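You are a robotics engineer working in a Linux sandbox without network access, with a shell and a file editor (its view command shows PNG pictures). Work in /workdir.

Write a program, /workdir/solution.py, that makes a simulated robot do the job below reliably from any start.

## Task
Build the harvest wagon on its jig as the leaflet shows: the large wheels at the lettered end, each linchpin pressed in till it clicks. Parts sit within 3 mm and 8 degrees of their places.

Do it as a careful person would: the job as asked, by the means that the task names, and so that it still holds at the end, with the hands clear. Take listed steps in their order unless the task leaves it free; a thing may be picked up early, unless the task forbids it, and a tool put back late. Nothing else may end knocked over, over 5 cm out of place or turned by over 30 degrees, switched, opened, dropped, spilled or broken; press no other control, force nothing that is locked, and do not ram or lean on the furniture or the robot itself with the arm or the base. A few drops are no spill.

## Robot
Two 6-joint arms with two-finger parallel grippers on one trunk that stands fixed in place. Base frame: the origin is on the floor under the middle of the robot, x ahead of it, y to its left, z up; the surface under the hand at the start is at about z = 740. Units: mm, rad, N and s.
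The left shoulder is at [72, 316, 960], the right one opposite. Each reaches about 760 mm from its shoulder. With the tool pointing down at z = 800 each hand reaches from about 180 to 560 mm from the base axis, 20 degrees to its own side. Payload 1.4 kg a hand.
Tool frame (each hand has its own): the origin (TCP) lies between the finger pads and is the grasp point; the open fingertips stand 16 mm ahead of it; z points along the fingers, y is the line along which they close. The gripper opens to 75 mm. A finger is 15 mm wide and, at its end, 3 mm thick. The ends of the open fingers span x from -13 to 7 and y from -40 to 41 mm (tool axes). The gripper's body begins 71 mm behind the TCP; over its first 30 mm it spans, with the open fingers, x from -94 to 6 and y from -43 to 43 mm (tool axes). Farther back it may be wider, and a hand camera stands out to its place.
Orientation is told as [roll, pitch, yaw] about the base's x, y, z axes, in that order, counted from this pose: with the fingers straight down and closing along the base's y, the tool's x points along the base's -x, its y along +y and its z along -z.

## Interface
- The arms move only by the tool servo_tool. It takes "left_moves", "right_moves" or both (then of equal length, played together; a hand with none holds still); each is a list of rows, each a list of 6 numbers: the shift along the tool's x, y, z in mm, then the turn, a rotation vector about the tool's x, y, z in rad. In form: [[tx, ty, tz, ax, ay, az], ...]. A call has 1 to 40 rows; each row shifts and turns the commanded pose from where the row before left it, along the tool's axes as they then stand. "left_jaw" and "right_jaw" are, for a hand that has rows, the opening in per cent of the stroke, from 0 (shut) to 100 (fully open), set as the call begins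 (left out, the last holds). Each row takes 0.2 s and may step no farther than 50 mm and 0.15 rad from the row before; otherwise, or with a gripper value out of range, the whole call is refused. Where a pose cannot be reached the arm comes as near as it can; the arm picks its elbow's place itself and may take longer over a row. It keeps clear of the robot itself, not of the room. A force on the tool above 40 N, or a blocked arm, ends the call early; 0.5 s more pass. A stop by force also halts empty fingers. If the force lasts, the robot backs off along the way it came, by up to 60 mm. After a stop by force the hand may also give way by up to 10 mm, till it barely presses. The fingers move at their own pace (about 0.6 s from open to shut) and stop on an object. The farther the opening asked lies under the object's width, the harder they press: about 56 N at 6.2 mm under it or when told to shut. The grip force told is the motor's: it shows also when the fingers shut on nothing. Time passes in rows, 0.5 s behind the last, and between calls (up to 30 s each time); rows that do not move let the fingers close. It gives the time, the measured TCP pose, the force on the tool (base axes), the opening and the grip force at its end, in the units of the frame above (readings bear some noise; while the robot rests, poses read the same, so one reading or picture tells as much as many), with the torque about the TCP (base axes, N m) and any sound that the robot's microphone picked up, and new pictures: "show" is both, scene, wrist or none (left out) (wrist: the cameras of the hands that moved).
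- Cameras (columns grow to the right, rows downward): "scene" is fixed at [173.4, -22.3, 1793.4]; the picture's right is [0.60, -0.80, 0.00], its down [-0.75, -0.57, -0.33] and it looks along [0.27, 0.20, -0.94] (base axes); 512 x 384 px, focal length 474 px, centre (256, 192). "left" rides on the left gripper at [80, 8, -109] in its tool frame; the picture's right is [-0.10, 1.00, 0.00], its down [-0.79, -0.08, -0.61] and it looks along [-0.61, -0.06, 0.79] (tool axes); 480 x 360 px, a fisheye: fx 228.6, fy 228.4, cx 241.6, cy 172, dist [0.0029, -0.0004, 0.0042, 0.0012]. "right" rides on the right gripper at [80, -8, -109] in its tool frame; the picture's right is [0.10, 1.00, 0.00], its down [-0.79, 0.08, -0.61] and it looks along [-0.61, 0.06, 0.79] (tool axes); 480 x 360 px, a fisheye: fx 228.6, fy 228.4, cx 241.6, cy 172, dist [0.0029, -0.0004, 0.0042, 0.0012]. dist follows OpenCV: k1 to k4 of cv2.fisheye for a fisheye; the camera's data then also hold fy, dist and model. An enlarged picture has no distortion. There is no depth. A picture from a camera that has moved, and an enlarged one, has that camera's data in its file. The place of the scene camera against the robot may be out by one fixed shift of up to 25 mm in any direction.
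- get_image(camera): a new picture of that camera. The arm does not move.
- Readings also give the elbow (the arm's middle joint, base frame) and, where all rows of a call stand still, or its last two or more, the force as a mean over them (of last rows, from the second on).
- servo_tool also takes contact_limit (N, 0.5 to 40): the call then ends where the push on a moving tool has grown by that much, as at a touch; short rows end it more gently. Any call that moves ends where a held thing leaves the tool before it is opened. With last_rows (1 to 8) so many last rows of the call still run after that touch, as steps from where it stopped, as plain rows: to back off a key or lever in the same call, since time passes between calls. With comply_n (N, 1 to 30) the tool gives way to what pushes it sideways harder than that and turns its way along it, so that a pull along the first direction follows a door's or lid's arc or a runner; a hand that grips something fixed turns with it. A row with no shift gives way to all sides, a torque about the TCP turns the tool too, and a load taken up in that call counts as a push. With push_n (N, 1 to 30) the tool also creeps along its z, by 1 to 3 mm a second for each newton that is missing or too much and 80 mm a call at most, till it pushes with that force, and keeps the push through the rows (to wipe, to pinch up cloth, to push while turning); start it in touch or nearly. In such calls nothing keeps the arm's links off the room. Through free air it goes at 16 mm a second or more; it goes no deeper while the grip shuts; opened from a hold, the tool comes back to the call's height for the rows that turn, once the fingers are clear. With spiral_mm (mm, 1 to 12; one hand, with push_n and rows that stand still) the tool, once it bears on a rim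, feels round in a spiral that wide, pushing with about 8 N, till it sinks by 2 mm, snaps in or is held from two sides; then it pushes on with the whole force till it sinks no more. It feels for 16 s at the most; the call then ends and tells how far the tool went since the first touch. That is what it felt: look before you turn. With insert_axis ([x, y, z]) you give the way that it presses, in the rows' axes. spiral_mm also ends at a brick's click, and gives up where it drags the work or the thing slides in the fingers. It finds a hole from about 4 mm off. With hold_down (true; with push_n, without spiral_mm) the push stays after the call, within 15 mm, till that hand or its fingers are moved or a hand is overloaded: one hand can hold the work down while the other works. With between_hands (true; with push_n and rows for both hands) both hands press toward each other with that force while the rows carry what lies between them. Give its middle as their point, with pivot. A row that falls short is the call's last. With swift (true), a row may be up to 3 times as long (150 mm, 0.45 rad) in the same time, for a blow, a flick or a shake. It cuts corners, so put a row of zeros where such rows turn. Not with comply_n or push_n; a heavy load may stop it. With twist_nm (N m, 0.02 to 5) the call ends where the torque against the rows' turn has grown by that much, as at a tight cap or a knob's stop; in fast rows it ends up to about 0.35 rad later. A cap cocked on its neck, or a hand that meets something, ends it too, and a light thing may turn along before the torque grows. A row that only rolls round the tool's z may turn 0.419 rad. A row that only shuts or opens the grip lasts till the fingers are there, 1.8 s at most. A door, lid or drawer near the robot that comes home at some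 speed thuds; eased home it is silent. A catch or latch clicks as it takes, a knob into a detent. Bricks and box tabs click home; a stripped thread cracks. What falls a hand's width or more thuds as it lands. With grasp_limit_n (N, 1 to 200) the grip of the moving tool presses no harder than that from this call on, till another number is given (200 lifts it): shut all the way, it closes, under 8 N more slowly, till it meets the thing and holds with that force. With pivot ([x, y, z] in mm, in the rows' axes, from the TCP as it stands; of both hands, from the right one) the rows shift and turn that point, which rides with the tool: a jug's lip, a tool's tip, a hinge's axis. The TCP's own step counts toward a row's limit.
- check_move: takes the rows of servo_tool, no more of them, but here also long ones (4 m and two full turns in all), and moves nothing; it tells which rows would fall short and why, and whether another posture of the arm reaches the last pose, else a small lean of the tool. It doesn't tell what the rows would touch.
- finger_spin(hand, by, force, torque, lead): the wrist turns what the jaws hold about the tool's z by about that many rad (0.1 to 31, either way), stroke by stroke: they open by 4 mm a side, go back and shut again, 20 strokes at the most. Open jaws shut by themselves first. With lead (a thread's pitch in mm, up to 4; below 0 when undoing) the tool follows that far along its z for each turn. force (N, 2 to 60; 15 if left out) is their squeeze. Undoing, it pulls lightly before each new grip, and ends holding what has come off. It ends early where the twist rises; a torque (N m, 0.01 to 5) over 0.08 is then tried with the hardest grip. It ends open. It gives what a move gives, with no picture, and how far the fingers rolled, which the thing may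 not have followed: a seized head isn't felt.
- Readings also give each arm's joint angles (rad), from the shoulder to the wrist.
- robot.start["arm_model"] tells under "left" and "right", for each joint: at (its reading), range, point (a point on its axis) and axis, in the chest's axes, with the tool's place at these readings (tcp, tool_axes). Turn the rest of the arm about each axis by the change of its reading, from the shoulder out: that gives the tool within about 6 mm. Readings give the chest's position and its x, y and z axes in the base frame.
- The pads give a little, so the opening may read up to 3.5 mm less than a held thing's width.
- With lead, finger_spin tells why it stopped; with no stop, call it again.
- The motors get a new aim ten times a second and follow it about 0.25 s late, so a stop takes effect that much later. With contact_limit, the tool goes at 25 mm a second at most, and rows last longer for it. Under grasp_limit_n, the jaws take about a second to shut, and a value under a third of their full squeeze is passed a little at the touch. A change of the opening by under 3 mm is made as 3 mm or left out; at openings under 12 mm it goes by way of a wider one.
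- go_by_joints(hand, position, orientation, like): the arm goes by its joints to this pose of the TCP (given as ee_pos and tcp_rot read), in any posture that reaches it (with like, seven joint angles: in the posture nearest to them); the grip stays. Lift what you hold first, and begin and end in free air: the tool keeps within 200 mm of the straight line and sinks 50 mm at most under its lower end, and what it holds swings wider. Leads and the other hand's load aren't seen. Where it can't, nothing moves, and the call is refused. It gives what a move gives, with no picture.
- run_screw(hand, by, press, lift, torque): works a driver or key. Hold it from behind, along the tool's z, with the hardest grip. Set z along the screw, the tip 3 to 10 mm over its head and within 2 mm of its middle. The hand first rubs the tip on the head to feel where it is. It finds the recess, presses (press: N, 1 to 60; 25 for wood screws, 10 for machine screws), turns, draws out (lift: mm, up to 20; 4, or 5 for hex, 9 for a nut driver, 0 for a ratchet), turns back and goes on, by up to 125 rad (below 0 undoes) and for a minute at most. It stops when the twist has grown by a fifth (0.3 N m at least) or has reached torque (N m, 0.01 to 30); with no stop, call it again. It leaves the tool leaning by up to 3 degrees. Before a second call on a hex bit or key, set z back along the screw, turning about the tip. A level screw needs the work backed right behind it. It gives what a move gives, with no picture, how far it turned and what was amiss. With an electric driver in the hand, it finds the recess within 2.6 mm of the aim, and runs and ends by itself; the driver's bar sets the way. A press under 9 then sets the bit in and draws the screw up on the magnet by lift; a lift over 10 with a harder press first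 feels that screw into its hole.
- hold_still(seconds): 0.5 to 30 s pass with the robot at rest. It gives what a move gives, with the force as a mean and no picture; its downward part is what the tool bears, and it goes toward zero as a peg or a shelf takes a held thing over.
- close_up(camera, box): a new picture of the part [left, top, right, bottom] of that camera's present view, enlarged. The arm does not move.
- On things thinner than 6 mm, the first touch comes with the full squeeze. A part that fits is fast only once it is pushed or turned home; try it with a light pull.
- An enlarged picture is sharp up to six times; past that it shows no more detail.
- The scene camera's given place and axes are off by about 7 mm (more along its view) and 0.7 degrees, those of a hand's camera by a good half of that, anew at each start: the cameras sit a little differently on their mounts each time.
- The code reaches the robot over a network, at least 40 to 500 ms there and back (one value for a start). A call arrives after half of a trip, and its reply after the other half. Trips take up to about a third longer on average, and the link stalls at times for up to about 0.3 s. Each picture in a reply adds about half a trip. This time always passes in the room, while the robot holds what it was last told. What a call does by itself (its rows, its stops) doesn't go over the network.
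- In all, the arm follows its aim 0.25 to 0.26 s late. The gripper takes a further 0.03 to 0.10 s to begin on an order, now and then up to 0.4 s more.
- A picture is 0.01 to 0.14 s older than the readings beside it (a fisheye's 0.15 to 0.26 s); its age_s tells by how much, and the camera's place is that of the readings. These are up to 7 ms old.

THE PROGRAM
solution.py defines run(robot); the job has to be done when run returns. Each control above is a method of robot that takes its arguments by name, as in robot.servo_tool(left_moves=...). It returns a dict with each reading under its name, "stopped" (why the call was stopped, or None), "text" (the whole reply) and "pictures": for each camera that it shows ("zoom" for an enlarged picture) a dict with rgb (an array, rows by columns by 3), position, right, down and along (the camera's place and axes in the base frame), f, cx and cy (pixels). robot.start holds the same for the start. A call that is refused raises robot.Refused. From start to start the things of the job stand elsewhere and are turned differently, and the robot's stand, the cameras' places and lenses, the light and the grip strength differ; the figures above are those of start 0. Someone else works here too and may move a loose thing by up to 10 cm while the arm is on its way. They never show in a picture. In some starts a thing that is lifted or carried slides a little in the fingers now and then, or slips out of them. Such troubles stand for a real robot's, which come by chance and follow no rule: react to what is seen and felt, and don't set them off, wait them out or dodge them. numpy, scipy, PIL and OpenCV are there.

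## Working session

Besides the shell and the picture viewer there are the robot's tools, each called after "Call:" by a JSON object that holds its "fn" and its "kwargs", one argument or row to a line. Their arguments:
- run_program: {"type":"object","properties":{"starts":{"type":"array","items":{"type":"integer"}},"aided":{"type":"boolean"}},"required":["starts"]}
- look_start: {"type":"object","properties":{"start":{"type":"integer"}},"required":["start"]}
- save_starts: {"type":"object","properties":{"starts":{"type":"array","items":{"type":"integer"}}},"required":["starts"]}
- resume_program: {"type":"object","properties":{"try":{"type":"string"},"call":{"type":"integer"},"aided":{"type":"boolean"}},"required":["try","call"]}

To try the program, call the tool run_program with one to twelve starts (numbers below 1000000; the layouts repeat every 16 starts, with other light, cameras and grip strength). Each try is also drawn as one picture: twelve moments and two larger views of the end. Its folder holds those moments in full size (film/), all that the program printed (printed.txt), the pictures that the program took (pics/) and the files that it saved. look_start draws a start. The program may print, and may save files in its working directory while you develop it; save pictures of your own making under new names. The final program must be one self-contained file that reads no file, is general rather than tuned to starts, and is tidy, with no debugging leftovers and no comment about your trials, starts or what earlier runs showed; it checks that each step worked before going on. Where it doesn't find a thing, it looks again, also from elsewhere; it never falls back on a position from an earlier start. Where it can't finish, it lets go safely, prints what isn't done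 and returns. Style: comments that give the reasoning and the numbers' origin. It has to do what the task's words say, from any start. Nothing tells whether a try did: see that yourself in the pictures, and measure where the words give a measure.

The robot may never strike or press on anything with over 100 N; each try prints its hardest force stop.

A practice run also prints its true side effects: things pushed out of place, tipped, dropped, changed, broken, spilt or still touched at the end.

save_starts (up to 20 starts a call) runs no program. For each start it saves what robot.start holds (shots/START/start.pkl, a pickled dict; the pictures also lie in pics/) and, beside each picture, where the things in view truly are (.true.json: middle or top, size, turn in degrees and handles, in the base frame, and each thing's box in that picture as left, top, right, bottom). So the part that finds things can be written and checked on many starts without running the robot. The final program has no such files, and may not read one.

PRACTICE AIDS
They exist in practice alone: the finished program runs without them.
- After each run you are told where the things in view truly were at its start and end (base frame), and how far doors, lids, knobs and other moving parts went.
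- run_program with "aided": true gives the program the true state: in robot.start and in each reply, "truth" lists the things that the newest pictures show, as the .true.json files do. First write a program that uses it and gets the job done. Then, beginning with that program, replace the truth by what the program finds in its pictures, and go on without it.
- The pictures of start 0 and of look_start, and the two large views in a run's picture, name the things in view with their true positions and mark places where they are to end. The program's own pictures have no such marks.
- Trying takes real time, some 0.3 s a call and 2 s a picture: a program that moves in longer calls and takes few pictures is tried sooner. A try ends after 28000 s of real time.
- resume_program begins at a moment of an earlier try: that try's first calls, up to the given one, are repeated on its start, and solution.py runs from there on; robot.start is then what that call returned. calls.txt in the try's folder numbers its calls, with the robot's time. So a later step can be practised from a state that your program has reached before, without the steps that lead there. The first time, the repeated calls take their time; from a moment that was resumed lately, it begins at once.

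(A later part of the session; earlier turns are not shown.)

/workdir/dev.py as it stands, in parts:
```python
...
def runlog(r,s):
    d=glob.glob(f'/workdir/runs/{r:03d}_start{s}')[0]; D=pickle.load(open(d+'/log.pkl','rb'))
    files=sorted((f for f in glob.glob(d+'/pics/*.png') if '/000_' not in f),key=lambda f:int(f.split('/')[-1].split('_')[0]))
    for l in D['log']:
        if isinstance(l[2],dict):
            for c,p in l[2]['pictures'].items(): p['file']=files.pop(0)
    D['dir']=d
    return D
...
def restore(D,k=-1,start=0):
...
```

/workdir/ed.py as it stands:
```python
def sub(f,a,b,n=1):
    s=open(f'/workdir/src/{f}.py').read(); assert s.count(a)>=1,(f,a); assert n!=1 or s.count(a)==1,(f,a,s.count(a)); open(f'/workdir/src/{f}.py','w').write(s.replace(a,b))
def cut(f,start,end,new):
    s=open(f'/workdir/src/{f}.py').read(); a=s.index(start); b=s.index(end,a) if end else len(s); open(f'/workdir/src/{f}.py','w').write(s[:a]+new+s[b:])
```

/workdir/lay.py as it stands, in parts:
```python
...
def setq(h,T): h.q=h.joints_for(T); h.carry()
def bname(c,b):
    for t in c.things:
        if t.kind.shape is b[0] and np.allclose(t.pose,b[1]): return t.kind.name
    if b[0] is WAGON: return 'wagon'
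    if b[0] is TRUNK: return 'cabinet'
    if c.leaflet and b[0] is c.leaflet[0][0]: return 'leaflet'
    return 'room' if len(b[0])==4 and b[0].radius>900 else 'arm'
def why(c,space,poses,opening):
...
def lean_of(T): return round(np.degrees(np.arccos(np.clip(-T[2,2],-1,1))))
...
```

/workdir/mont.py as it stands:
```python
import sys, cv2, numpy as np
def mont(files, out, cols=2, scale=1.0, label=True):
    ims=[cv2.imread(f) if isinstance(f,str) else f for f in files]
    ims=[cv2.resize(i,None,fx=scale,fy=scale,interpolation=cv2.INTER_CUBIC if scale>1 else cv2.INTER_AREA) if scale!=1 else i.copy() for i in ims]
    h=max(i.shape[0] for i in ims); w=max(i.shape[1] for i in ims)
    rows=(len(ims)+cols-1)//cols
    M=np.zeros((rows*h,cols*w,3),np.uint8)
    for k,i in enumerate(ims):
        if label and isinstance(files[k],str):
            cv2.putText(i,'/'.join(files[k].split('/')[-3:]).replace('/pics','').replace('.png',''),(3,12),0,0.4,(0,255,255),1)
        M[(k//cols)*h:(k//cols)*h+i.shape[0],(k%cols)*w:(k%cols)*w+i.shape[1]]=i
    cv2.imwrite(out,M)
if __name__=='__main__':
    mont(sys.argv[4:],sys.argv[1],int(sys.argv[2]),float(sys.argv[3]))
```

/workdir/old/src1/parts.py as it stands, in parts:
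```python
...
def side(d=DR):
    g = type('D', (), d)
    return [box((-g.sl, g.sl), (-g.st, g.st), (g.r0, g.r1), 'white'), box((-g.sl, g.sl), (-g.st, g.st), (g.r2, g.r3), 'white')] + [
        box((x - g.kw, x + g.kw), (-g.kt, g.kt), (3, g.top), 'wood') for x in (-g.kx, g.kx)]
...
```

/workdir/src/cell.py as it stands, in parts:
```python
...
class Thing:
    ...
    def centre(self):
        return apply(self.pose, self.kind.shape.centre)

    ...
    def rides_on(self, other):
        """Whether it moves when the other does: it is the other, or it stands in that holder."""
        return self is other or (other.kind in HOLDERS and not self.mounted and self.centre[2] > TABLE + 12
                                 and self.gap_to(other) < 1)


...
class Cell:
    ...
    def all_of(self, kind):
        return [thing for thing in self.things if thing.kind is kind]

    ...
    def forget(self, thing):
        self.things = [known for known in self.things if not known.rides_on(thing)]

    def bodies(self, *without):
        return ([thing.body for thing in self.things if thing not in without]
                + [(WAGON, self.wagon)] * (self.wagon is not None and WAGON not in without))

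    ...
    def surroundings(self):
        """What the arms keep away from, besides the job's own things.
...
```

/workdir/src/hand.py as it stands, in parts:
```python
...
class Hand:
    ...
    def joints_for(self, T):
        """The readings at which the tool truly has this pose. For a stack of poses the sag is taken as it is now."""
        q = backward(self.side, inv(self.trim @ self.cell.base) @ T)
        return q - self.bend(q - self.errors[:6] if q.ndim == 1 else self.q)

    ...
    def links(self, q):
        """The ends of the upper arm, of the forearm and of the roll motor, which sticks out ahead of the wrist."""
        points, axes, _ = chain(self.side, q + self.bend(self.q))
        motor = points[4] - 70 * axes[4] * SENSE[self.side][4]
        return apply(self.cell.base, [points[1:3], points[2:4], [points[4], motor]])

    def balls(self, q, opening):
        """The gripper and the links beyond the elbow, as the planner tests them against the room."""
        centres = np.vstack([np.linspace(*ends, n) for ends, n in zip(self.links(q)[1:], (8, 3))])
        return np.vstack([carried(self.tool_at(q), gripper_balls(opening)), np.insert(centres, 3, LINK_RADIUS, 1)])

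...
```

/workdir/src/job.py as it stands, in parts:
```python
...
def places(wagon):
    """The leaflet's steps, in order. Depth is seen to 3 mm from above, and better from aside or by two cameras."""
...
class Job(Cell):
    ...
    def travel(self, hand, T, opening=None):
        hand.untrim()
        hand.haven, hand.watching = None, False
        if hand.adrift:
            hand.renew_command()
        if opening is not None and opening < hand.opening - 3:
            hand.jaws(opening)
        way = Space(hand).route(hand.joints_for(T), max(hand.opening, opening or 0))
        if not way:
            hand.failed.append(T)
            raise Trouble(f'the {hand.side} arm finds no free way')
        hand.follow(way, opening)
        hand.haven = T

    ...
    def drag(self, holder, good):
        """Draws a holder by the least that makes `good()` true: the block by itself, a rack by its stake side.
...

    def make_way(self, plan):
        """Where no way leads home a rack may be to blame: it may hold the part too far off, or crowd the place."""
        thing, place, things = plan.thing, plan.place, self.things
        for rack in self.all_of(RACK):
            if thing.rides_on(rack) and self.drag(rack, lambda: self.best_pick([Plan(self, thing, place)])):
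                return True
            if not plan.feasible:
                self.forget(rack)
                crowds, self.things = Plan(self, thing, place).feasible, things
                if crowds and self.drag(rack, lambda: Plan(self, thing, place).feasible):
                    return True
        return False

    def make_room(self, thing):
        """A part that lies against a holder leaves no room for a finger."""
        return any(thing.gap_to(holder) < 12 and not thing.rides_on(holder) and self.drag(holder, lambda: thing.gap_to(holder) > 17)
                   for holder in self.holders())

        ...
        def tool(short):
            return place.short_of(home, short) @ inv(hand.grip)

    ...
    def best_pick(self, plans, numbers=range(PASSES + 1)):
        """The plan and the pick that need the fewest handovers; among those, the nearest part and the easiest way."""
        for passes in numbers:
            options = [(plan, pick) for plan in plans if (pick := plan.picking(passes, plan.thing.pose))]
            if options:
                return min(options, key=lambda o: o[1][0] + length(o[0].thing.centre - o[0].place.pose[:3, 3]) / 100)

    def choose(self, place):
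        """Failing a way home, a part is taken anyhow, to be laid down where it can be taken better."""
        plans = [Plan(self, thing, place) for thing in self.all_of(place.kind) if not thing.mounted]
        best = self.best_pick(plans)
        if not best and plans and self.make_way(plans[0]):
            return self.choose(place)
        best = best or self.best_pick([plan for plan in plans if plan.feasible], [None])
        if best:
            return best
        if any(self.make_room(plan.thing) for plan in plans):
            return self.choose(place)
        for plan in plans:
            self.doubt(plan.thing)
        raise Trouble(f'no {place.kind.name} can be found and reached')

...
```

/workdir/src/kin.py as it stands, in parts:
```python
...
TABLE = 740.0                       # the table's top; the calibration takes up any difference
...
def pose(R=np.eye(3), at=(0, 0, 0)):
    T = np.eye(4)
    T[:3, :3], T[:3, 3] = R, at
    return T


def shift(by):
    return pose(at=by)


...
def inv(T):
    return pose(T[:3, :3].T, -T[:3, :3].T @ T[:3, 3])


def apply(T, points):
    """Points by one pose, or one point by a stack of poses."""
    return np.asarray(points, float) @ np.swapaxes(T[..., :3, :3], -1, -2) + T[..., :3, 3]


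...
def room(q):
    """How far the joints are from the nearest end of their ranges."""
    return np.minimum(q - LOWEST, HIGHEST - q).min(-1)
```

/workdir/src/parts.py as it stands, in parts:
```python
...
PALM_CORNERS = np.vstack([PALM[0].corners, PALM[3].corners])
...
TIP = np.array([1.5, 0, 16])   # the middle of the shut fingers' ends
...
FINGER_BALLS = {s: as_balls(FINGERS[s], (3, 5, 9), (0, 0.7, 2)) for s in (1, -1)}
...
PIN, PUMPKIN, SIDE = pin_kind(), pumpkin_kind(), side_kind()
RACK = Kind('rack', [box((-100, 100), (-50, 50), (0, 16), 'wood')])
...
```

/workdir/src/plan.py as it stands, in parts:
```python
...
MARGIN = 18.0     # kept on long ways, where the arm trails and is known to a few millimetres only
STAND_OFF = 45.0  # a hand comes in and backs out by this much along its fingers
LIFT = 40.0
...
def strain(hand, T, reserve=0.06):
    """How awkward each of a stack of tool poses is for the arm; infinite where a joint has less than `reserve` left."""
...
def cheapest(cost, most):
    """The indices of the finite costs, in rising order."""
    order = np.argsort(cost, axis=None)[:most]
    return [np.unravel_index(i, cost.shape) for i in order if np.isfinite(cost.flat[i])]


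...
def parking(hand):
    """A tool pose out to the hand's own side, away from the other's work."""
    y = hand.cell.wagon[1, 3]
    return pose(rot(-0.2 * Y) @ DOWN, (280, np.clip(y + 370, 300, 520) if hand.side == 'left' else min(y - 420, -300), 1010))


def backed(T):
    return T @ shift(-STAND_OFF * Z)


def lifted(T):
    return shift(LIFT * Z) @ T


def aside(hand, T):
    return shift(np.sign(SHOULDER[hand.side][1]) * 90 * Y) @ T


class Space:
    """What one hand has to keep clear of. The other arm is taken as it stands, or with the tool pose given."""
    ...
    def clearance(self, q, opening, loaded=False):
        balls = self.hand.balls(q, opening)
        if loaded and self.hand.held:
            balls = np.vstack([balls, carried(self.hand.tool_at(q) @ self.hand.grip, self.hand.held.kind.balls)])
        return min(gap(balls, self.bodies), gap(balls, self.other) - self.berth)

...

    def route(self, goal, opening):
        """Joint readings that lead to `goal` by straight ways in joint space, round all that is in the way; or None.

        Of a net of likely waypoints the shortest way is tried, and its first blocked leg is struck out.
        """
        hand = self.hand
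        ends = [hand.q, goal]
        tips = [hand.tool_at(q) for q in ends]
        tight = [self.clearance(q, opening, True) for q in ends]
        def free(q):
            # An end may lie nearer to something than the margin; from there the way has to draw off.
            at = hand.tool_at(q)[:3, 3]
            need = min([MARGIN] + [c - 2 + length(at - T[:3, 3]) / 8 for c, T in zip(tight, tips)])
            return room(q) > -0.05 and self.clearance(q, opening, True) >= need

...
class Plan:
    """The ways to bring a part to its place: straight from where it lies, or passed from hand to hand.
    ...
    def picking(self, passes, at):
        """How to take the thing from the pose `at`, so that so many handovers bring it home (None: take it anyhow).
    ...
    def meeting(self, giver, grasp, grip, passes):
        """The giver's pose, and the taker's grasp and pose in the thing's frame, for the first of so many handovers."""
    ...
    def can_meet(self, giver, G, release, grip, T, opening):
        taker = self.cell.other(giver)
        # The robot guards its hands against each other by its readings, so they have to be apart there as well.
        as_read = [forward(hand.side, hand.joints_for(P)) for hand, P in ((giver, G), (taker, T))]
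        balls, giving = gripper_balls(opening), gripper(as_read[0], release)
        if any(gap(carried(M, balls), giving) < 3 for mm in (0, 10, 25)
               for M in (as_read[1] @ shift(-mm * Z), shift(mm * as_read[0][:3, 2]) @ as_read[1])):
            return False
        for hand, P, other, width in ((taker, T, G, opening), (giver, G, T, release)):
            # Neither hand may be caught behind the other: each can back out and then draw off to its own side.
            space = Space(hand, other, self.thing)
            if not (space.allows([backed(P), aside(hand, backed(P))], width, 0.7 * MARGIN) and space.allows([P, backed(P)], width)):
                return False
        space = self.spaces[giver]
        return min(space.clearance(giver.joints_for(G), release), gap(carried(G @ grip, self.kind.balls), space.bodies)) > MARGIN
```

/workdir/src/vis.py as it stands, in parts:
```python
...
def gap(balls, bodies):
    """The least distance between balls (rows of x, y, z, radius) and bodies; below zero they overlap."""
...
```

```bash
cd /workdir; export OMP_NUM_THREADS=1; sed -n '/^\[427 /,/^\[458 /p' runs/040_start136/dev.txt | grep -v review | cut -c1-175 | tail -22; cat > t49.py <<'E'
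from lay import *
D=runlog(40,136)
for i in range(430,438):
    n,k,o=D['log'][i-1]; print(i,n,{a:len(b) if isinstance(b,list) else b for a,b in k.items()},o['right_ee_pos'],o['right_ft_force'],o['right_joint angles'])
c=restore(D,'trouble',136); h=c.hands[1]
for b in c.bodies(c.hands[0].held)+c.surroundings()+c.hands[0].bodies():
    B=h.balls(h.q,0); nf=2*len(FINGER_BALLS[1]); g=[round(gap(p,[b]),1) for p in (B[:nf],B[nf:-11],B[-11:])]
    if min(g)<29: print(bname(c,b),g)
print(apply(inv(c.wagon)@h.tool,TIP))
E
python3 t49.py; python3 ov.py 40 136 3 0.9 430-436p
```

```text
[598 1309s]    grip [ 0.77  0.26 12.32] [1.5  0.38 0.05]
[598 1309s]    miss [-1.32  0.29  0.  ] short 16.46 tilt [-0.11  0.27  0.19]
[599 1317s]    miss [-0.74 -0.64  0.  ] short 3.61 tilt [-0.1   0.16 -0.1 ]
[601 1317s]   fit WAGON look_in pics [600, 601] agree 0.95 n 114/128 move [ 0.35  0.14 -0.26] [-0.04  0.05  0.07] sd [0.23 0.29 0.47]
[601 1317s]   fit SIDE check_grip pics [601] agree 0.84 n 62/97 move [ 0.04  0.03 -0.07] [-0.05 -0.2   0.06] sd [0.45 0.17 0.65]
[601 1317s]    grip [ 0.75  0.29 12.41] [ 1.52  0.17 -0.03]
[601 1317s]    miss [-0.89 -0.77  0.  ] short 3.85 tilt [-0.12 -0.1  -0.1 ]
[602 1323s]    stroke 4 [-3.  -0.5 -0.3] [-0.1  0.1 -1. ]
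[604 1323s]   fit WAGON look_in pics [603, 604] agree 0.94 n 95/112 move [0.43 0.85 0.09] [ 0.09 -0.07 -0.08] sd [0.22 0.34 0.49]
[604 1323s]   fit SIDE check_grip pics [604] agree 0.82 n 61/99 move [ 0.13  0.03 -0.17] [-0.1  -0.01 -0.  ] sd [0.45 0.16 0.64]
[604 1323s]    grip [ 0.69  0.31 12.61] [ 1.62  0.16 -0.06]
[604 1323s]    miss [-0.54 -0.8   0.  ] short 1.05 tilt [-0.19  0.02  0.02]
[604 1323s]    miss [-0.54 -0.8   0.  ] short 1.05 tilt [-0.19  0.02  0.02]
[605 1329s]    stroke 8 [ 8.9 -0.2  0.7] [ 1.1  0.7 -0.1]
[607 1329s]   fit WAGON look_in pics [606, 607] agree 0.92 n 116/137 move [ 0.1  -0.24  0.67] [ 0.04 -0.07 -0.14] sd [0.22 0.21 0.45]
[607 1329s]   fit SIDE check_grip pics [607] agree 0.82 n 63/100 move [-0.02  0.02  0.04] [-0.    0.03  0.02] sd [0.47 0.15 0.69]
[607 1329s]    grip [ 0.69  0.34 12.57] [ 1.61  0.19 -0.07]
[607 1329s]    miss [-0.52 -0.75  0.  ] short 0.85 tilt [-0.45  0.07  0.1 ]
[610 1333s]   fit SIDE look_at pics [610] agree 0.72 n 121/197 move [ 1.01 -1.16  2.25] [-0.53 -0.18  0.05] sd [0.49 0.21 0.53]
[612 1336s]   fit WAGON sight_wagon pics [612] agree 0.90 n 215/328 move [-0.47 -0.27  0.19] [ 0.    0.01 -0.28] sd [0.5  0.39 1.28]
[613 1336s]   fit WAGON sight_wagon pics [613] agree 0.90 n 220/328 move [-0.42 -0.24  0.09] [-0.    0.01 -0.27] sd [0.51 0.39 1.3 ]
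[613 1336s] real 1520 cpu 124 pictures 297
430 servo_tool {'right_moves': 21, 'right_jaw': 0.0} [463.7, 290.5, 854.6] [-1.2, -2.7, 1.2] [0.988, 1.176, 0.0, 1.112, -0.419, 1.871, 1.068]
431 servo_tool {'right_moves': 17} [464.0, 290.5, 851.2] [2.0, 2.3, -1.5] [0.988, 1.183, 0.0, 1.114, -0.436, 1.873, 1.075]
1Traceback (most recent call last):
  File "/workdir/t49.py", line 4, in <module>
    n,k,o=D['log'][i-1]; print(i,n,{a:len(b) if isinstance(b,list) else b for a,b in k.items()},o['right_ee_pos'],o['right_ft_force'],o['right_joint angles'])
                                                                                                ~^^^^^^^^^^^^^^^^
KeyError: 'right_ee_pos'
```

View /workdir/v/a.png

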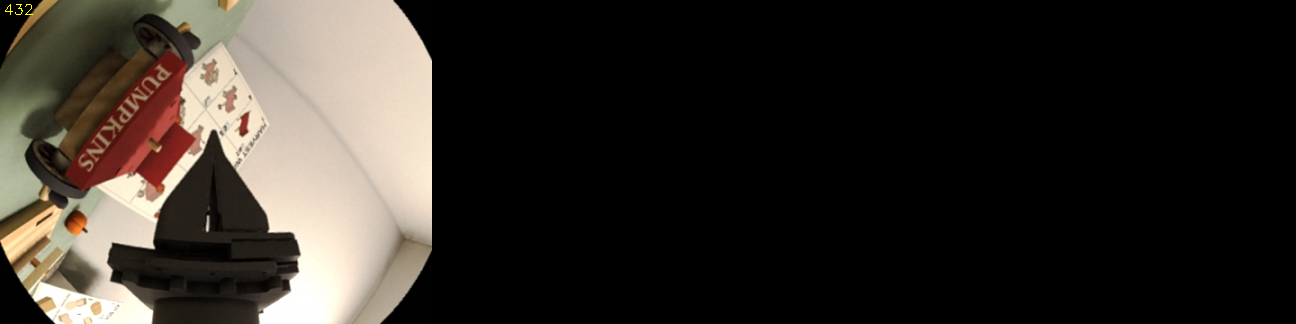

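```bash
cd /workdir; export OMP_NUM_THREADS=1; awk '/^\[42[7-9] |^\[43[0-9] |^\[449 |^\[45[0-9] /' runs/040_start136/dev.txt | grep -v "review\|PIN\|grip" | cut -c1-175; cat > t49.py <<'E'
from lay import *
D=runlog(40,136)
for i in list(range(430,440))+list(range(452,459)):
    n,k,o=D['log'][i-1]
    if 'right_ee_pos' in o: print(i,n,{a:len(b) if isinstance(b,list) else b for a,b in k.items()},o['right_ee_pos'],o['right_ft_force'],o['right_joint angles'])
c=restore(D,'trouble',136); h=c.hands[1]
for b in c.bodies(c.hands[0].held)+c.surroundings()+c.hands[0].bodies():
    B=h.balls(h.q,0); nf=2*len(FINGER_BALLS[1]); g=[round(gap(p,[b]),1) for p in (B[:nf],B[nf:-11],B[-11:])]
    if min(g)<29: print(bname(c,b),g)
print(apply(inv(c.wagon)@h.tool,TIP)); print(h.links(h.q), apply(h.tool,PALM_CORNERS).min(0))
print(np.array(D['log'][434][1]['right_moves'])[:,:3])
E
python3 t49.py
```

```text
[427 942s] insert front right linchpin left lean 30.0 q [0.26 1.07 0.95 0.82 1.98 0.86]
[427 942s] steady right [-62.  30.  68.] lean 75.0
[432 958s]   fit WAGON look_in pics [432] agree 0.89 n 106/153 move [-1.21 -1.16  0.9 ] [ 0.1   0.29 -0.35] sd [0.7  0.37 0.34]
[433 963s]       settle [ 1.27 -0.46  1.26] lead [ 0.8 -4.3  7.3 -9.9  0.1 -1.8]
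[435 969s] TEXT ['stopped in row 4 (right hand): the arm was blocked (hand on something outside); the commanded pose is now the measured one'] stopped in row 4 (right hand): t
[436 970s] TROUBLE front right linchpin stopped in row 4 (right hand): the arm was blocked (hand on something outside); the commanded pose is now the measured one
[449 984s] insert front right linchpin left lean 30.0 q [0.26 1.08 0.94 0.83 1.98 0.87]
[449 984s] steady right [-62.  30.  68.] lean 75.0
[453 1002s]   fit WAGON look_in pics [453] agree 0.88 n 88/133 move [-0.21 -2.16  0.79] [ 0.22  0.18 -0.18] sd [0.66 0.33 0.36]
[454 1007s]       settle [-0.63 -0.14  0.51] lead [ 0.6 -3.3  4.2 -5.9  0.6 -0.1]
[456 1013s]    bear [-63.05  31.59  69.7 ] force [2.  4.6 4.5]
430 servo_tool {'right_moves': 21, 'right_jaw': 0.0} [463.7, 290.5, 854.6] [-1.2, -2.7, 1.2] [0.988, 1.176, 0.0, 1.112, -0.419, 1.871, 1.068]
431 servo_tool {'right_moves': 17} [464.0, 290.5, 851.2] [2.0, 2.3, -1.5] [0.988, 1.183, 0.0, 1.114, -0.436, 1.873, 1.075]
433 servo_tool {'right_moves': 21} [463.9, 289.2, 821.4] [0.7, 0.4, -0.3] [0.988, 1.251, 0.0, 1.103, -0.487, 1.878, 1.082]
434 servo_tool {'right_moves': 18} [463.2, 289.9, 814.5] [-1.6, -1.9, 1.6] [0.991, 1.274, 0.0, 1.1, -0.52, 1.883, 1.08]
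435 servo_tool {'right_moves': 4} [463.7, 294.4, 823.3] [1.0, 0.3, -1.6] [0.995, 1.274, 0.0, 1.089, -0.536, 1.887, 1.089]
436 hold_still {'seconds': 0.6} [463.3, 293.3, 819.9] [-0.3, -0.3, -0.7] [0.995, 1.276, 0.0, 1.089, -0.524, 1.885, 1.087]
437 servo_tool {'right_moves': 10} [461.6, 291.8, 814.5] [0.8, 0.2, 0.7] [0.995, 1.274, 0.0, 1.094, -0.513, 1.885, 1.087]
438 servo_tool {'right_moves': 3, 'right_jaw': 16.666666666666668} [462.2, 294.6, 820.8] [0.9, 0.7, -0.6] [0.997, 1.274, 0.0, 1.087, -0.525, 1.885, 1.087]
439 servo_tool {'right_moves': 7} [460.6, 288.7, 839.1] [0.6, 2.4, -1.6] [0.993, 1.194, 0.0, 1.119, -0.424, 1.883, 1.075]
452 servo_tool {'right_moves': 17} [463.0, 290.4, 851.0] [0.7, 1.6, -0.2] [1.007, 1.187, 0.0, 1.065, -0.391, 1.892, 0.726]
454 servo_tool {'right_moves': 21} [463.0, 288.6, 821.1] [3.8, 7.0, -1.5] [1.005, 1.25, 0.0, 1.066, -0.457, 1.89, 0.728]
455 servo_tool {'right_moves': 17} [463.9, 291.2, 816.0] [-1.3, -0.4, 0.6] [1.005, 1.276, 0.0, 1.047, -0.476, 1.89, 0.733]
456 servo_tool {'right_moves': 4} [462.6, 290.4, 813.1] [2.0, 4.6, 4.5] [1.005, 1.276, 0.0, 1.059, -0.489, 1.888, 0.733]
457 servo_tool {'left_moves': 23} [462.6, 290.2, 813.3] [2.3, 5.8, 3.7] [1.005, 1.274, 0.0, 1.061, -0.487, 1.888, 0.733]
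458 servo_tool {'left_moves': 17} [462.6, 290.1, 813.2] [2.1, 3.4, 4.0] [1.005, 1.274, 0.0, 1.061, -0.487, 1.89, 0.733]
pin block [30.0, np.float64(24.7), 30.0]
large wheel [30.0, np.float64(26.0), 30.0]
large wheel [np.float64(15.0), 30.0, 30.0]
wagon [np.float64(3.0), np.float64(9.1), 30.0]
[-61.36  33.57  77.15]
[[[  59.3  -274.55  962.25]
  [ 200.86  -64.38 1036.31]]

 [[ 200.86  -64.38 1036.31]
  [ 320.99  112.94  903.08]]

 [[ 361.11  172.29  884.53]
  [ 370.76  186.94  952.3 ]]] [303.02 156.95 779.1 ]
[[  8.4 -16.3  -1.1]
 [  8.5 -16.3  -0.9]
 [  8.6 -16.1  -0.7]
 [  8.7 -16.1  -0.5]]
```

```bash
cd /workdir; export OMP_NUM_THREADS=1; cat > t49.py <<'E'
from lay import *
from collections import Counter
for r,s in ((40,136),(40,133),(36,104),(35,85)):
    D=runlog(r,s); c=restore(D,7,s); c.steps=places(c.wagon); place=c.steps[8]
    for h in c.hands: setq(h,parking(h))
    th=c.all_of(PUMPKIN)[0]; P0=th.pose; print(s,th.centre,th.pose[:3,2],apply(inv(c.base),th.centre))
    p=Plan(c,th,place)
    for dz in (-2,0,2):
      row=[]
      for dx in (-10,-5,0,5,10,15):
        T=shift((dx,0,dz))@P0; k=next(((n,k) for n in (0,1,2,None) if (k:=p.picking(n,T))),None)
        row.append(f'{k[0]}{k[1][1].side[0]}{lean_of(T@k[1][3])}w{k[1][2].width:.0f}' if k else '-')
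      print('  dz',dz,row)
    if s==136:
      for h in c.hands:
        poses=P0@p.tools; cost=strain(h,poses); print(h.side,np.isfinite(cost).sum(),Counter((p.grasps[g].width,lean_of(poses[i,g]),why(c,p.spaces[h],[poses[i,g],backed(poses[i,g])],p.grasps[g].opening) or why(c,p.spaces[h],[poses[i,g],lifted(poses[i,g])],p.grasps[g].opening)) for i,g in cheapest(cost,100)))
E
timeout 550 python3 t49.py | cut -c1-900
```

```text
136 [732.14  33.83 766.7 ] [0.03 0.01 1.  ] [739.13  33.24 761.44]
  dz -2 ['0l61w6', '0l61w6', '-', '-', '-', '-']
  dz 0 ['0l61w6', '0l61w6', '-', '-', '-', '-']
  dz 2 ['0l61w6', '0l63w6', '0l63w6', '0l63w6', '-', '-']
left 13 Counter({(6.5, 67, 'palm-rack[0]@0'): 4, (6.5, 65, 'palm-rack[0]@0'): 4, (6.5, 63, 'palm-rack[0]@0'): 3, (6.5, 66, 'palm-rack[0]@0'): 1, (6.5, 64, 'palm-rack[0]@0'): 1})
right 0 Counter()
133 [738.74  80.4  766.99] [0.02 0.   1.  ] [729.22  75.26 755.04]
  dz -2 ['0l59w6', '0l61w6', '0l61w6', '-', '-', '-']
  dz 0 ['0l59w6', '0l61w6', '0l59w6', '-', '-', '-']
  dz 2 ['0l59w6', '0l61w6', '0l63w6', '-', '-', '-']
104 [736.63  30.96 766.29] [ 0.01 -0.    1.  ] [737.23  31.53 760.86]
  dz -2 ['0l61w6', '0l61w6', '0l61w6', '-', '-', '-']
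  dz 0 ['0l61w6', '0l61w6', '0l61w6', '-', '-', '-']
  dz 2 ['0l61w6', '0l61w6', '0l61w6', '-', '-', '-']
85 [725.51  82.33 766.34] [0.01 0.   1.  ] [729.15  74.35 755.11]
  dz -2 ['0l59w6', '0l59w6', '0l61w6', '-', '-', '-']
  dz 0 ['0l59w6', '0l55w6', '0l61w6', '-', '-', '-']
  dz 2 ['0l59w6', '0l55w6', '0l61w6', '-', '-', '-']
```

```bash
cd /workdir; export OMP_NUM_THREADS=1; cat > t51.py <<'E'
from lay import *
D=runlog(40,135); ks=[i for i,(t,S) in enumerate(D['snaps']) if t=='trouble']
for k in ks:
    c=restore(D,k,135); c.steps=places(c.wagon); place=c.steps[7]; giver,taker=c.hands
    th=giver.held; p=Plan(c,th,place); G,grasp,tool=next(filter(None,(p.meeting(giver,giver.grasp,giver.grip,n+1) for n in range(2))))
    print('giver at',giver.tool[:3,3],'G',G[:3,3],lean_of(giver.tool),lean_of(G),'taker',taker.tool[:3,3],taker.opening,taker.q)
    T=backed(th.pose@tool); goal=taker.joints_for(T); sp=Space(taker); op=max(taker.opening,grasp.opening)
    print(' goal',goal,room(goal),'clear',sp.clearance(goal,op),sp.clearance(taker.q,op),sp.route(goal,op) is not None)
    A=aside(taker,T); print(' aside',taker.joints_for(A),[round(sp.clearance(q,op)) for q in np.linspace(goal,taker.joints_for(A),6)],[round(sp.clearance(q,op)) for q in np.linspace(taker.joints_for(A),taker.q,10)])
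E
timeout 550 python3 t51.py
```

```text
giver at [371.73   4.58 886.7 ] G [372.47   4.94 888.33] 34 34 taker [ 280.86 -299.53 1008.33] 0.0 [-0.04 -0.19  1.86  1.25  1.55 -0.1 ]
 goal [ 1.24  0.56  1.64  1.    2.28 -1.62] 0.4434968387512026 clear 16.31554201461724 30.0 False
 aside [ 1.14  0.25  2.09  0.78  2.28 -1.75] [16, 14, 26, 30, 30, 30] [30, 30, 30, 30, 30, 30, 30, 30, 30, 30]
giver at [369.     2.46 888.28] G [372.47   4.94 888.33] 15 34 taker [ 280.66 -299.53 1008.23] 0.0 [-0.04 -0.19  1.86  1.25  1.55 -0.1 ]
 goal [ 1.29  0.41  2.06  0.41  2.46 -1.6 ] 0.43496785141801064 clear 13.329738801378198 30.0 False
 aside [ 1.2   0.13  2.47  0.18  2.43 -1.75] [13, 14, 15, 15, 15, 13] [13, 27, 30, 30, 30, 30, 30, 30, 30, 30]
```

```bash
cd /workdir; export OMP_NUM_THREADS=1; cat > t47.py <<'E'
from ed import *
cut('job','''    def make_way(self, plan):''','''    def make_room(''','''    def make_way(self, thing, place):
        """Where no way leads home a rack may be to blame: it may hold the part too far off, or be in a hand's way."""
        def way():
            return self.best_pick([Plan(self, thing, place)])

        things = self.things
        for rack in self.all_of(RACK):
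            self.forget(rack)
            to_blame, self.things = thing.rides_on(rack) or way(), things
            if to_blame and self.drag(rack, way):
                return True
        return False

''')
sub('job','self.make_way(plans[0])','self.make_way(plans[0].thing, place)')
sub('plan','def route(self, goal, opening):','def route(self, goal, opening, margin):')
sub('plan','need = min([MARGIN] + ','need = min([margin] + ')
sub('job','''        way = Space(hand).route(hand.joints_for(T), max(hand.opening, opening or 0))
''','''        route = functools.partial(Space(hand).route, hand.joints_for(T), max(hand.opening, opening or 0))
        way = route(MARGIN) or route(TIGHT)
''')
sub('plan','''STAND_OFF = 45.0 ''','''TIGHT = 11.0      # kept where there is no way with that margin
STAND_OFF = 45.0 ''')
sub('plan','0.7 * MARGIN','TIGHT + 2')
E
python3 t47.py; sed -i 's/sp.route(goal,op)/sp.route(goal,op,TIGHT)/' t51.py; python3 t51.py | grep goal; cat > t49.py <<'E'
from lay import *
from collections import Counter
for r,s in ((40,136),(40,133),(35,85)):
    D=runlog(r,s); c=restore(D,7,s); c.steps=places(c.wagon); place=c.steps[8]
    for h in c.hands: setq(h,parking(h))
    th=c.all_of(PUMPKIN)[0]; P0=th.pose; print(s,th.centre)
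    c.forget(min(c.all_of(RACK),key=lambda t:t.centre[1]))
    p=Plan(c,th,place); row=[]
    for dx in (0,5,10,15,20,25):
        T=shift((dx,0,0))@P0; k=next(((n,k) for n in (0,1,2,None) if (k:=p.picking(n,T))),None)
        row.append(f'{k[0]}{k[1][1].side[0]}{lean_of(T@k[1][3])}w{k[1][2].width:.0f}' if k else '-')
    print('  ',row)
    for dx in (5,12):
      for h in c.hands:
        poses=shift((dx,0,0))@P0@p.tools; cost=strain(h,poses); sp=room(h.joints_for(poses)); low=(poses[...,2,:3]@PALM_CORNERS.T).min(-1)+poses[...,2,3]
        print(dx,h.side,np.isfinite(cost).sum(),Counter((p.grasps[g].width,lean_of(poses[i,g]),why(c,p.spaces[h],[poses[i,g],backed(poses[i,g])],p.grasps[g].opening) or why(c,p.spaces[h],[poses[i,g],lifted(poses[i,g])],p.grasps[g].opening)) for i,g in cheapest(cost,100)))
        ok=sp>0.06; print('      reachable but low:',sorted({(round(low[i,g]-TABLE),lean_of(poses[i,g]),p.grasps[g].width,'camup' if poses[i,g][2,0]>0 else 'camdown') for i,g in zip(*np.nonzero(ok&(low<=TABLE)))},reverse=True)[:5])
E
timeout 550 python3 t49.py | cut -c1-500
```

```text
 goal [ 1.24  0.56  1.64  1.    2.28 -1.62] 0.4434968387512026 clear 16.31554201461724 30.0 True
 goal [ 1.29  0.41  2.06  0.41  2.46 -1.6 ] 0.43496785141801064 clear 13.329738801378198 30.0 True
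136 [732.14  33.83 766.7 ]
   ['0l65w6', '0l67w6', '0l67w6', '0l67w6', '-', '-']
5 left 9 Counter({(6.5, 67, None): 4, (6.5, 65, None): 3, (6.5, 66, None): 1, (6.5, 63, None): 1})
      reachable but low: [(-35, 70, 52.5, 'camdown'), (-36, 71, 52.5, 'camdown'), (-37, 72, 52.5, 'camdown'), (-37, 71, 52.5, 'camdown'), (-38, 72, 52.5, 'camdown')]
5 right 0 Counter()
      reachable but low: []
12 left 3 Counter({(6.5, 67, None): 3})
      reachable but low: [(-36, 71, 52.5, 'camdown'), (-37, 71, 52.5, 'camdown'), (-38, 72, 52.5, 'camdown'), (-67, 83, 52.5, 'camdown'), (-67, 82, 52.5, 'camdown')]
12 right 0 Counter()
      reachable but low: []
133 [738.74  80.4  766.99]
   ['0l59w6', '0l67w6', '0l67w6', '-', '-', '-']
5 left 43 Counter({(6.5, 61, 'palm-small wheel[0]@0'): 3, (6.5, 63, 'palm-small wheel[0]@0'): 3, (6.5, 59, 'palm-small wheel[0]@0'): 3, (6.5, 65, 'palm-small wheel[0]@0'): 3, (6.5, 67, 'palm-small wheel[0]@0'): 3, (6.5, 65, 'palm-wagon[0]@0'): 3, (6.5, 57, 'palm-small wheel[0]@0'): 3, (6.5, 67, 'palm-wagon[0]@0'): 3, (6.5, 63, 'palm-wagon[0]@0'): 2, (6.5, 61, 'palm-wagon[0]@0'): 2, (6.5, 63, 'palm-small wheel[3]@0'): 1, (6.5, 61, 'palm-small wheel[3]@0'): 1, (6.5, 65, 'palm-small wheel[3]@0'): 1
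      reachable but low: [(-2, 59, 52.5, 'camdown'), (-3, 59, 52.5, 'camdown'), (-4, 60, 52.5, 'camdown'), (-5, 60, 52.5, 'camdown'), (-36, 71, 52.5, 'camdown')]
5 right 0 Counter()
      reachable but low: []
12 left 32 Counter({(6.5, 63, 'palm-small wheel[0]@0'): 4, (6.5, 65, 'palm-small wheel[0]@0'): 4, (6.5, 67, 'palm-small wheel[0]@0'): 4, (6.5, 59, 'palm-small wheel[0]@0'): 4, (6.5, 61, 'palm-small wheel[0]@0'): 3, (6.5, 65, 'palm-wagon[0]@0'): 2, (6.5, 67, 'palm-wagon[0]@0'): 2, (6.5, 63, 'palm-wagon[0]@0'): 2, (6.5, 67, 'palm-wagon[15]@0'): 1, (6.5, 61, 'palm-small wheel[2]@0'): 1, (6.5, 65, 'palm-wagon[15]@0'): 1, (6.5, 61, 'palm-wagon[0]@0'): 1, (6.5, 63, 'palm-wagon[15]@0'): 1, (6.5, 57, 'p
      reachable but low: [(-2, 59, 52.5, 'camdown'), (-3, 59, 52.5, 'camdown'), (-4, 60, 52.5, 'camdown'), (-5, 60, 52.5, 'camdown'), (-36, 71, 52.5, 'camdown')]
12 right 0 Counter()
      reachable but low: []
85 [725.51  82.33 766.34]
   ['0l61w6', '0l67w6', '0l67w6', '0l67w6', '0l67w6', '0l67w6']
5 left 49 Counter({(6.5, 61, 'palm-small wheel[0]@0'): 3, (6.5, 59, 'palm-small wheel[0]@0'): 3, (6.5, 63, 'palm-small wheel[0]@0'): 3, (6.5, 65, 'palm-small wheel[0]@0'): 3, (6.5, 57, 'palm-small wheel[0]@0'): 3, (6.5, 67, 'palm-small wheel[0]@0'): 3, (6.5, 55, 'palm-small wheel[0]@0'): 3, (6.5, 63, 'palm-wagon[0]@0'): 2, (6.5, 61, 'palm-wagon[0]@0'): 2, (6.5, 65, 'palm-wagon[0]@0'): 2, (6.5, 67, 'palm-wagon[0]@0'): 2, (6.5, 59, 'palm-wagon[0]@0'): 2, (6.5, 63, 'palm-small wheel[3]@0'): 1, (6.5
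      reachable but low: [(-3, 59, 52.5, 'camdown'), (-4, 59, 52.5, 'camdown'), (-5, 60, 52.5, 'camdown'), (-6, 61, 52.5, 'camdown'), (-6, 60, 52.5, 'camdown')]
5 right 0 Counter()
      reachable but low: []
12 left 37 Counter({(6.5, 63, 'palm-small wheel[0]@0'): 3, (6.5, 61, 'palm-small wheel[0]@0'): 3, (6.5, 65, 'palm-small wheel[0]@0'): 3, (6.5, 67, 'palm-small wheel[0]@0'): 3, (6.5, 59, 'palm-small wheel[0]@0'): 3, (6.5, 57, 'palm-small wheel[0]@0'): 3, (6.5, 65, 'palm-wagon[0]@0'): 2, (6.5, 63, 'palm-wagon[0]@0'): 2, (6.5, 67, 'palm-wagon[0]@0'): 2, (6.5, 65, 'palm-small wheel[3]@0'): 1, (6.5, 63, 'palm-small wheel[3]@0'): 1, (6.5, 67, 'palm-small wheel[3]@0'): 1, (6.5, 61, 'palm-small wheel[3]
      reachable but low: [(-4, 59, 52.5, 'camdown'), (-5, 60, 52.5, 'camdown'), (-6, 61, 52.5, 'camdown'), (-6, 60, 52.5, 'camdown'), (-37, 71, 52.5, 'camdown')]
12 right 0 Counter()
      reachable but low: []
```

```bash
cd /workdir; ls; wc -l src/*
```

```text
ba.py
build.py
cv.py
dev.py
dev.txt
devtail.py
e_blk.py
e_cab.py
e_cal.py
e_fr.py
e_jig.py
e_job.py
e_prep.py
e_scn.py
e_test.py
ed.py
exp_head.py
jl.py
lay.py
lg.sh
lm.py
mont.py
old
ov.py
p1.py
pics
pk.py
pk2.py
runs
scn.py
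shots
solution.py
src
start0
t1.py
t10.py
t11.py
t12.py
t13.py
t14.py
t15.py
t16.py
t17.py
t18.py
t19.py
t2.py
t20.py
t21.py
t22.py
t23.py
t24.py
t25.py
t26.py
t27.py
t28.py
t29.py
t3.py
t3.sh
t30.py
t31.py
t32.py
t33.py
t34.py
t35.py
t36.py
t37.py
t38.py
t39.py
t4.py
t40.py
t41.py
t42.py
t43.py
t44.py
t45.py
t46.py
t47.py
t48.py
t49.py
t5.py
t50.py
t51.py
t6.py
t7.py
t8.py
t9.py
truth.py
v
   315 src/cell.py
   258 src/hand.py
   648 src/job.py
   152 src/kin.py
   176 src/parts.py
   359 src/plan.py
   294 src/vis.py
  2202 total
```

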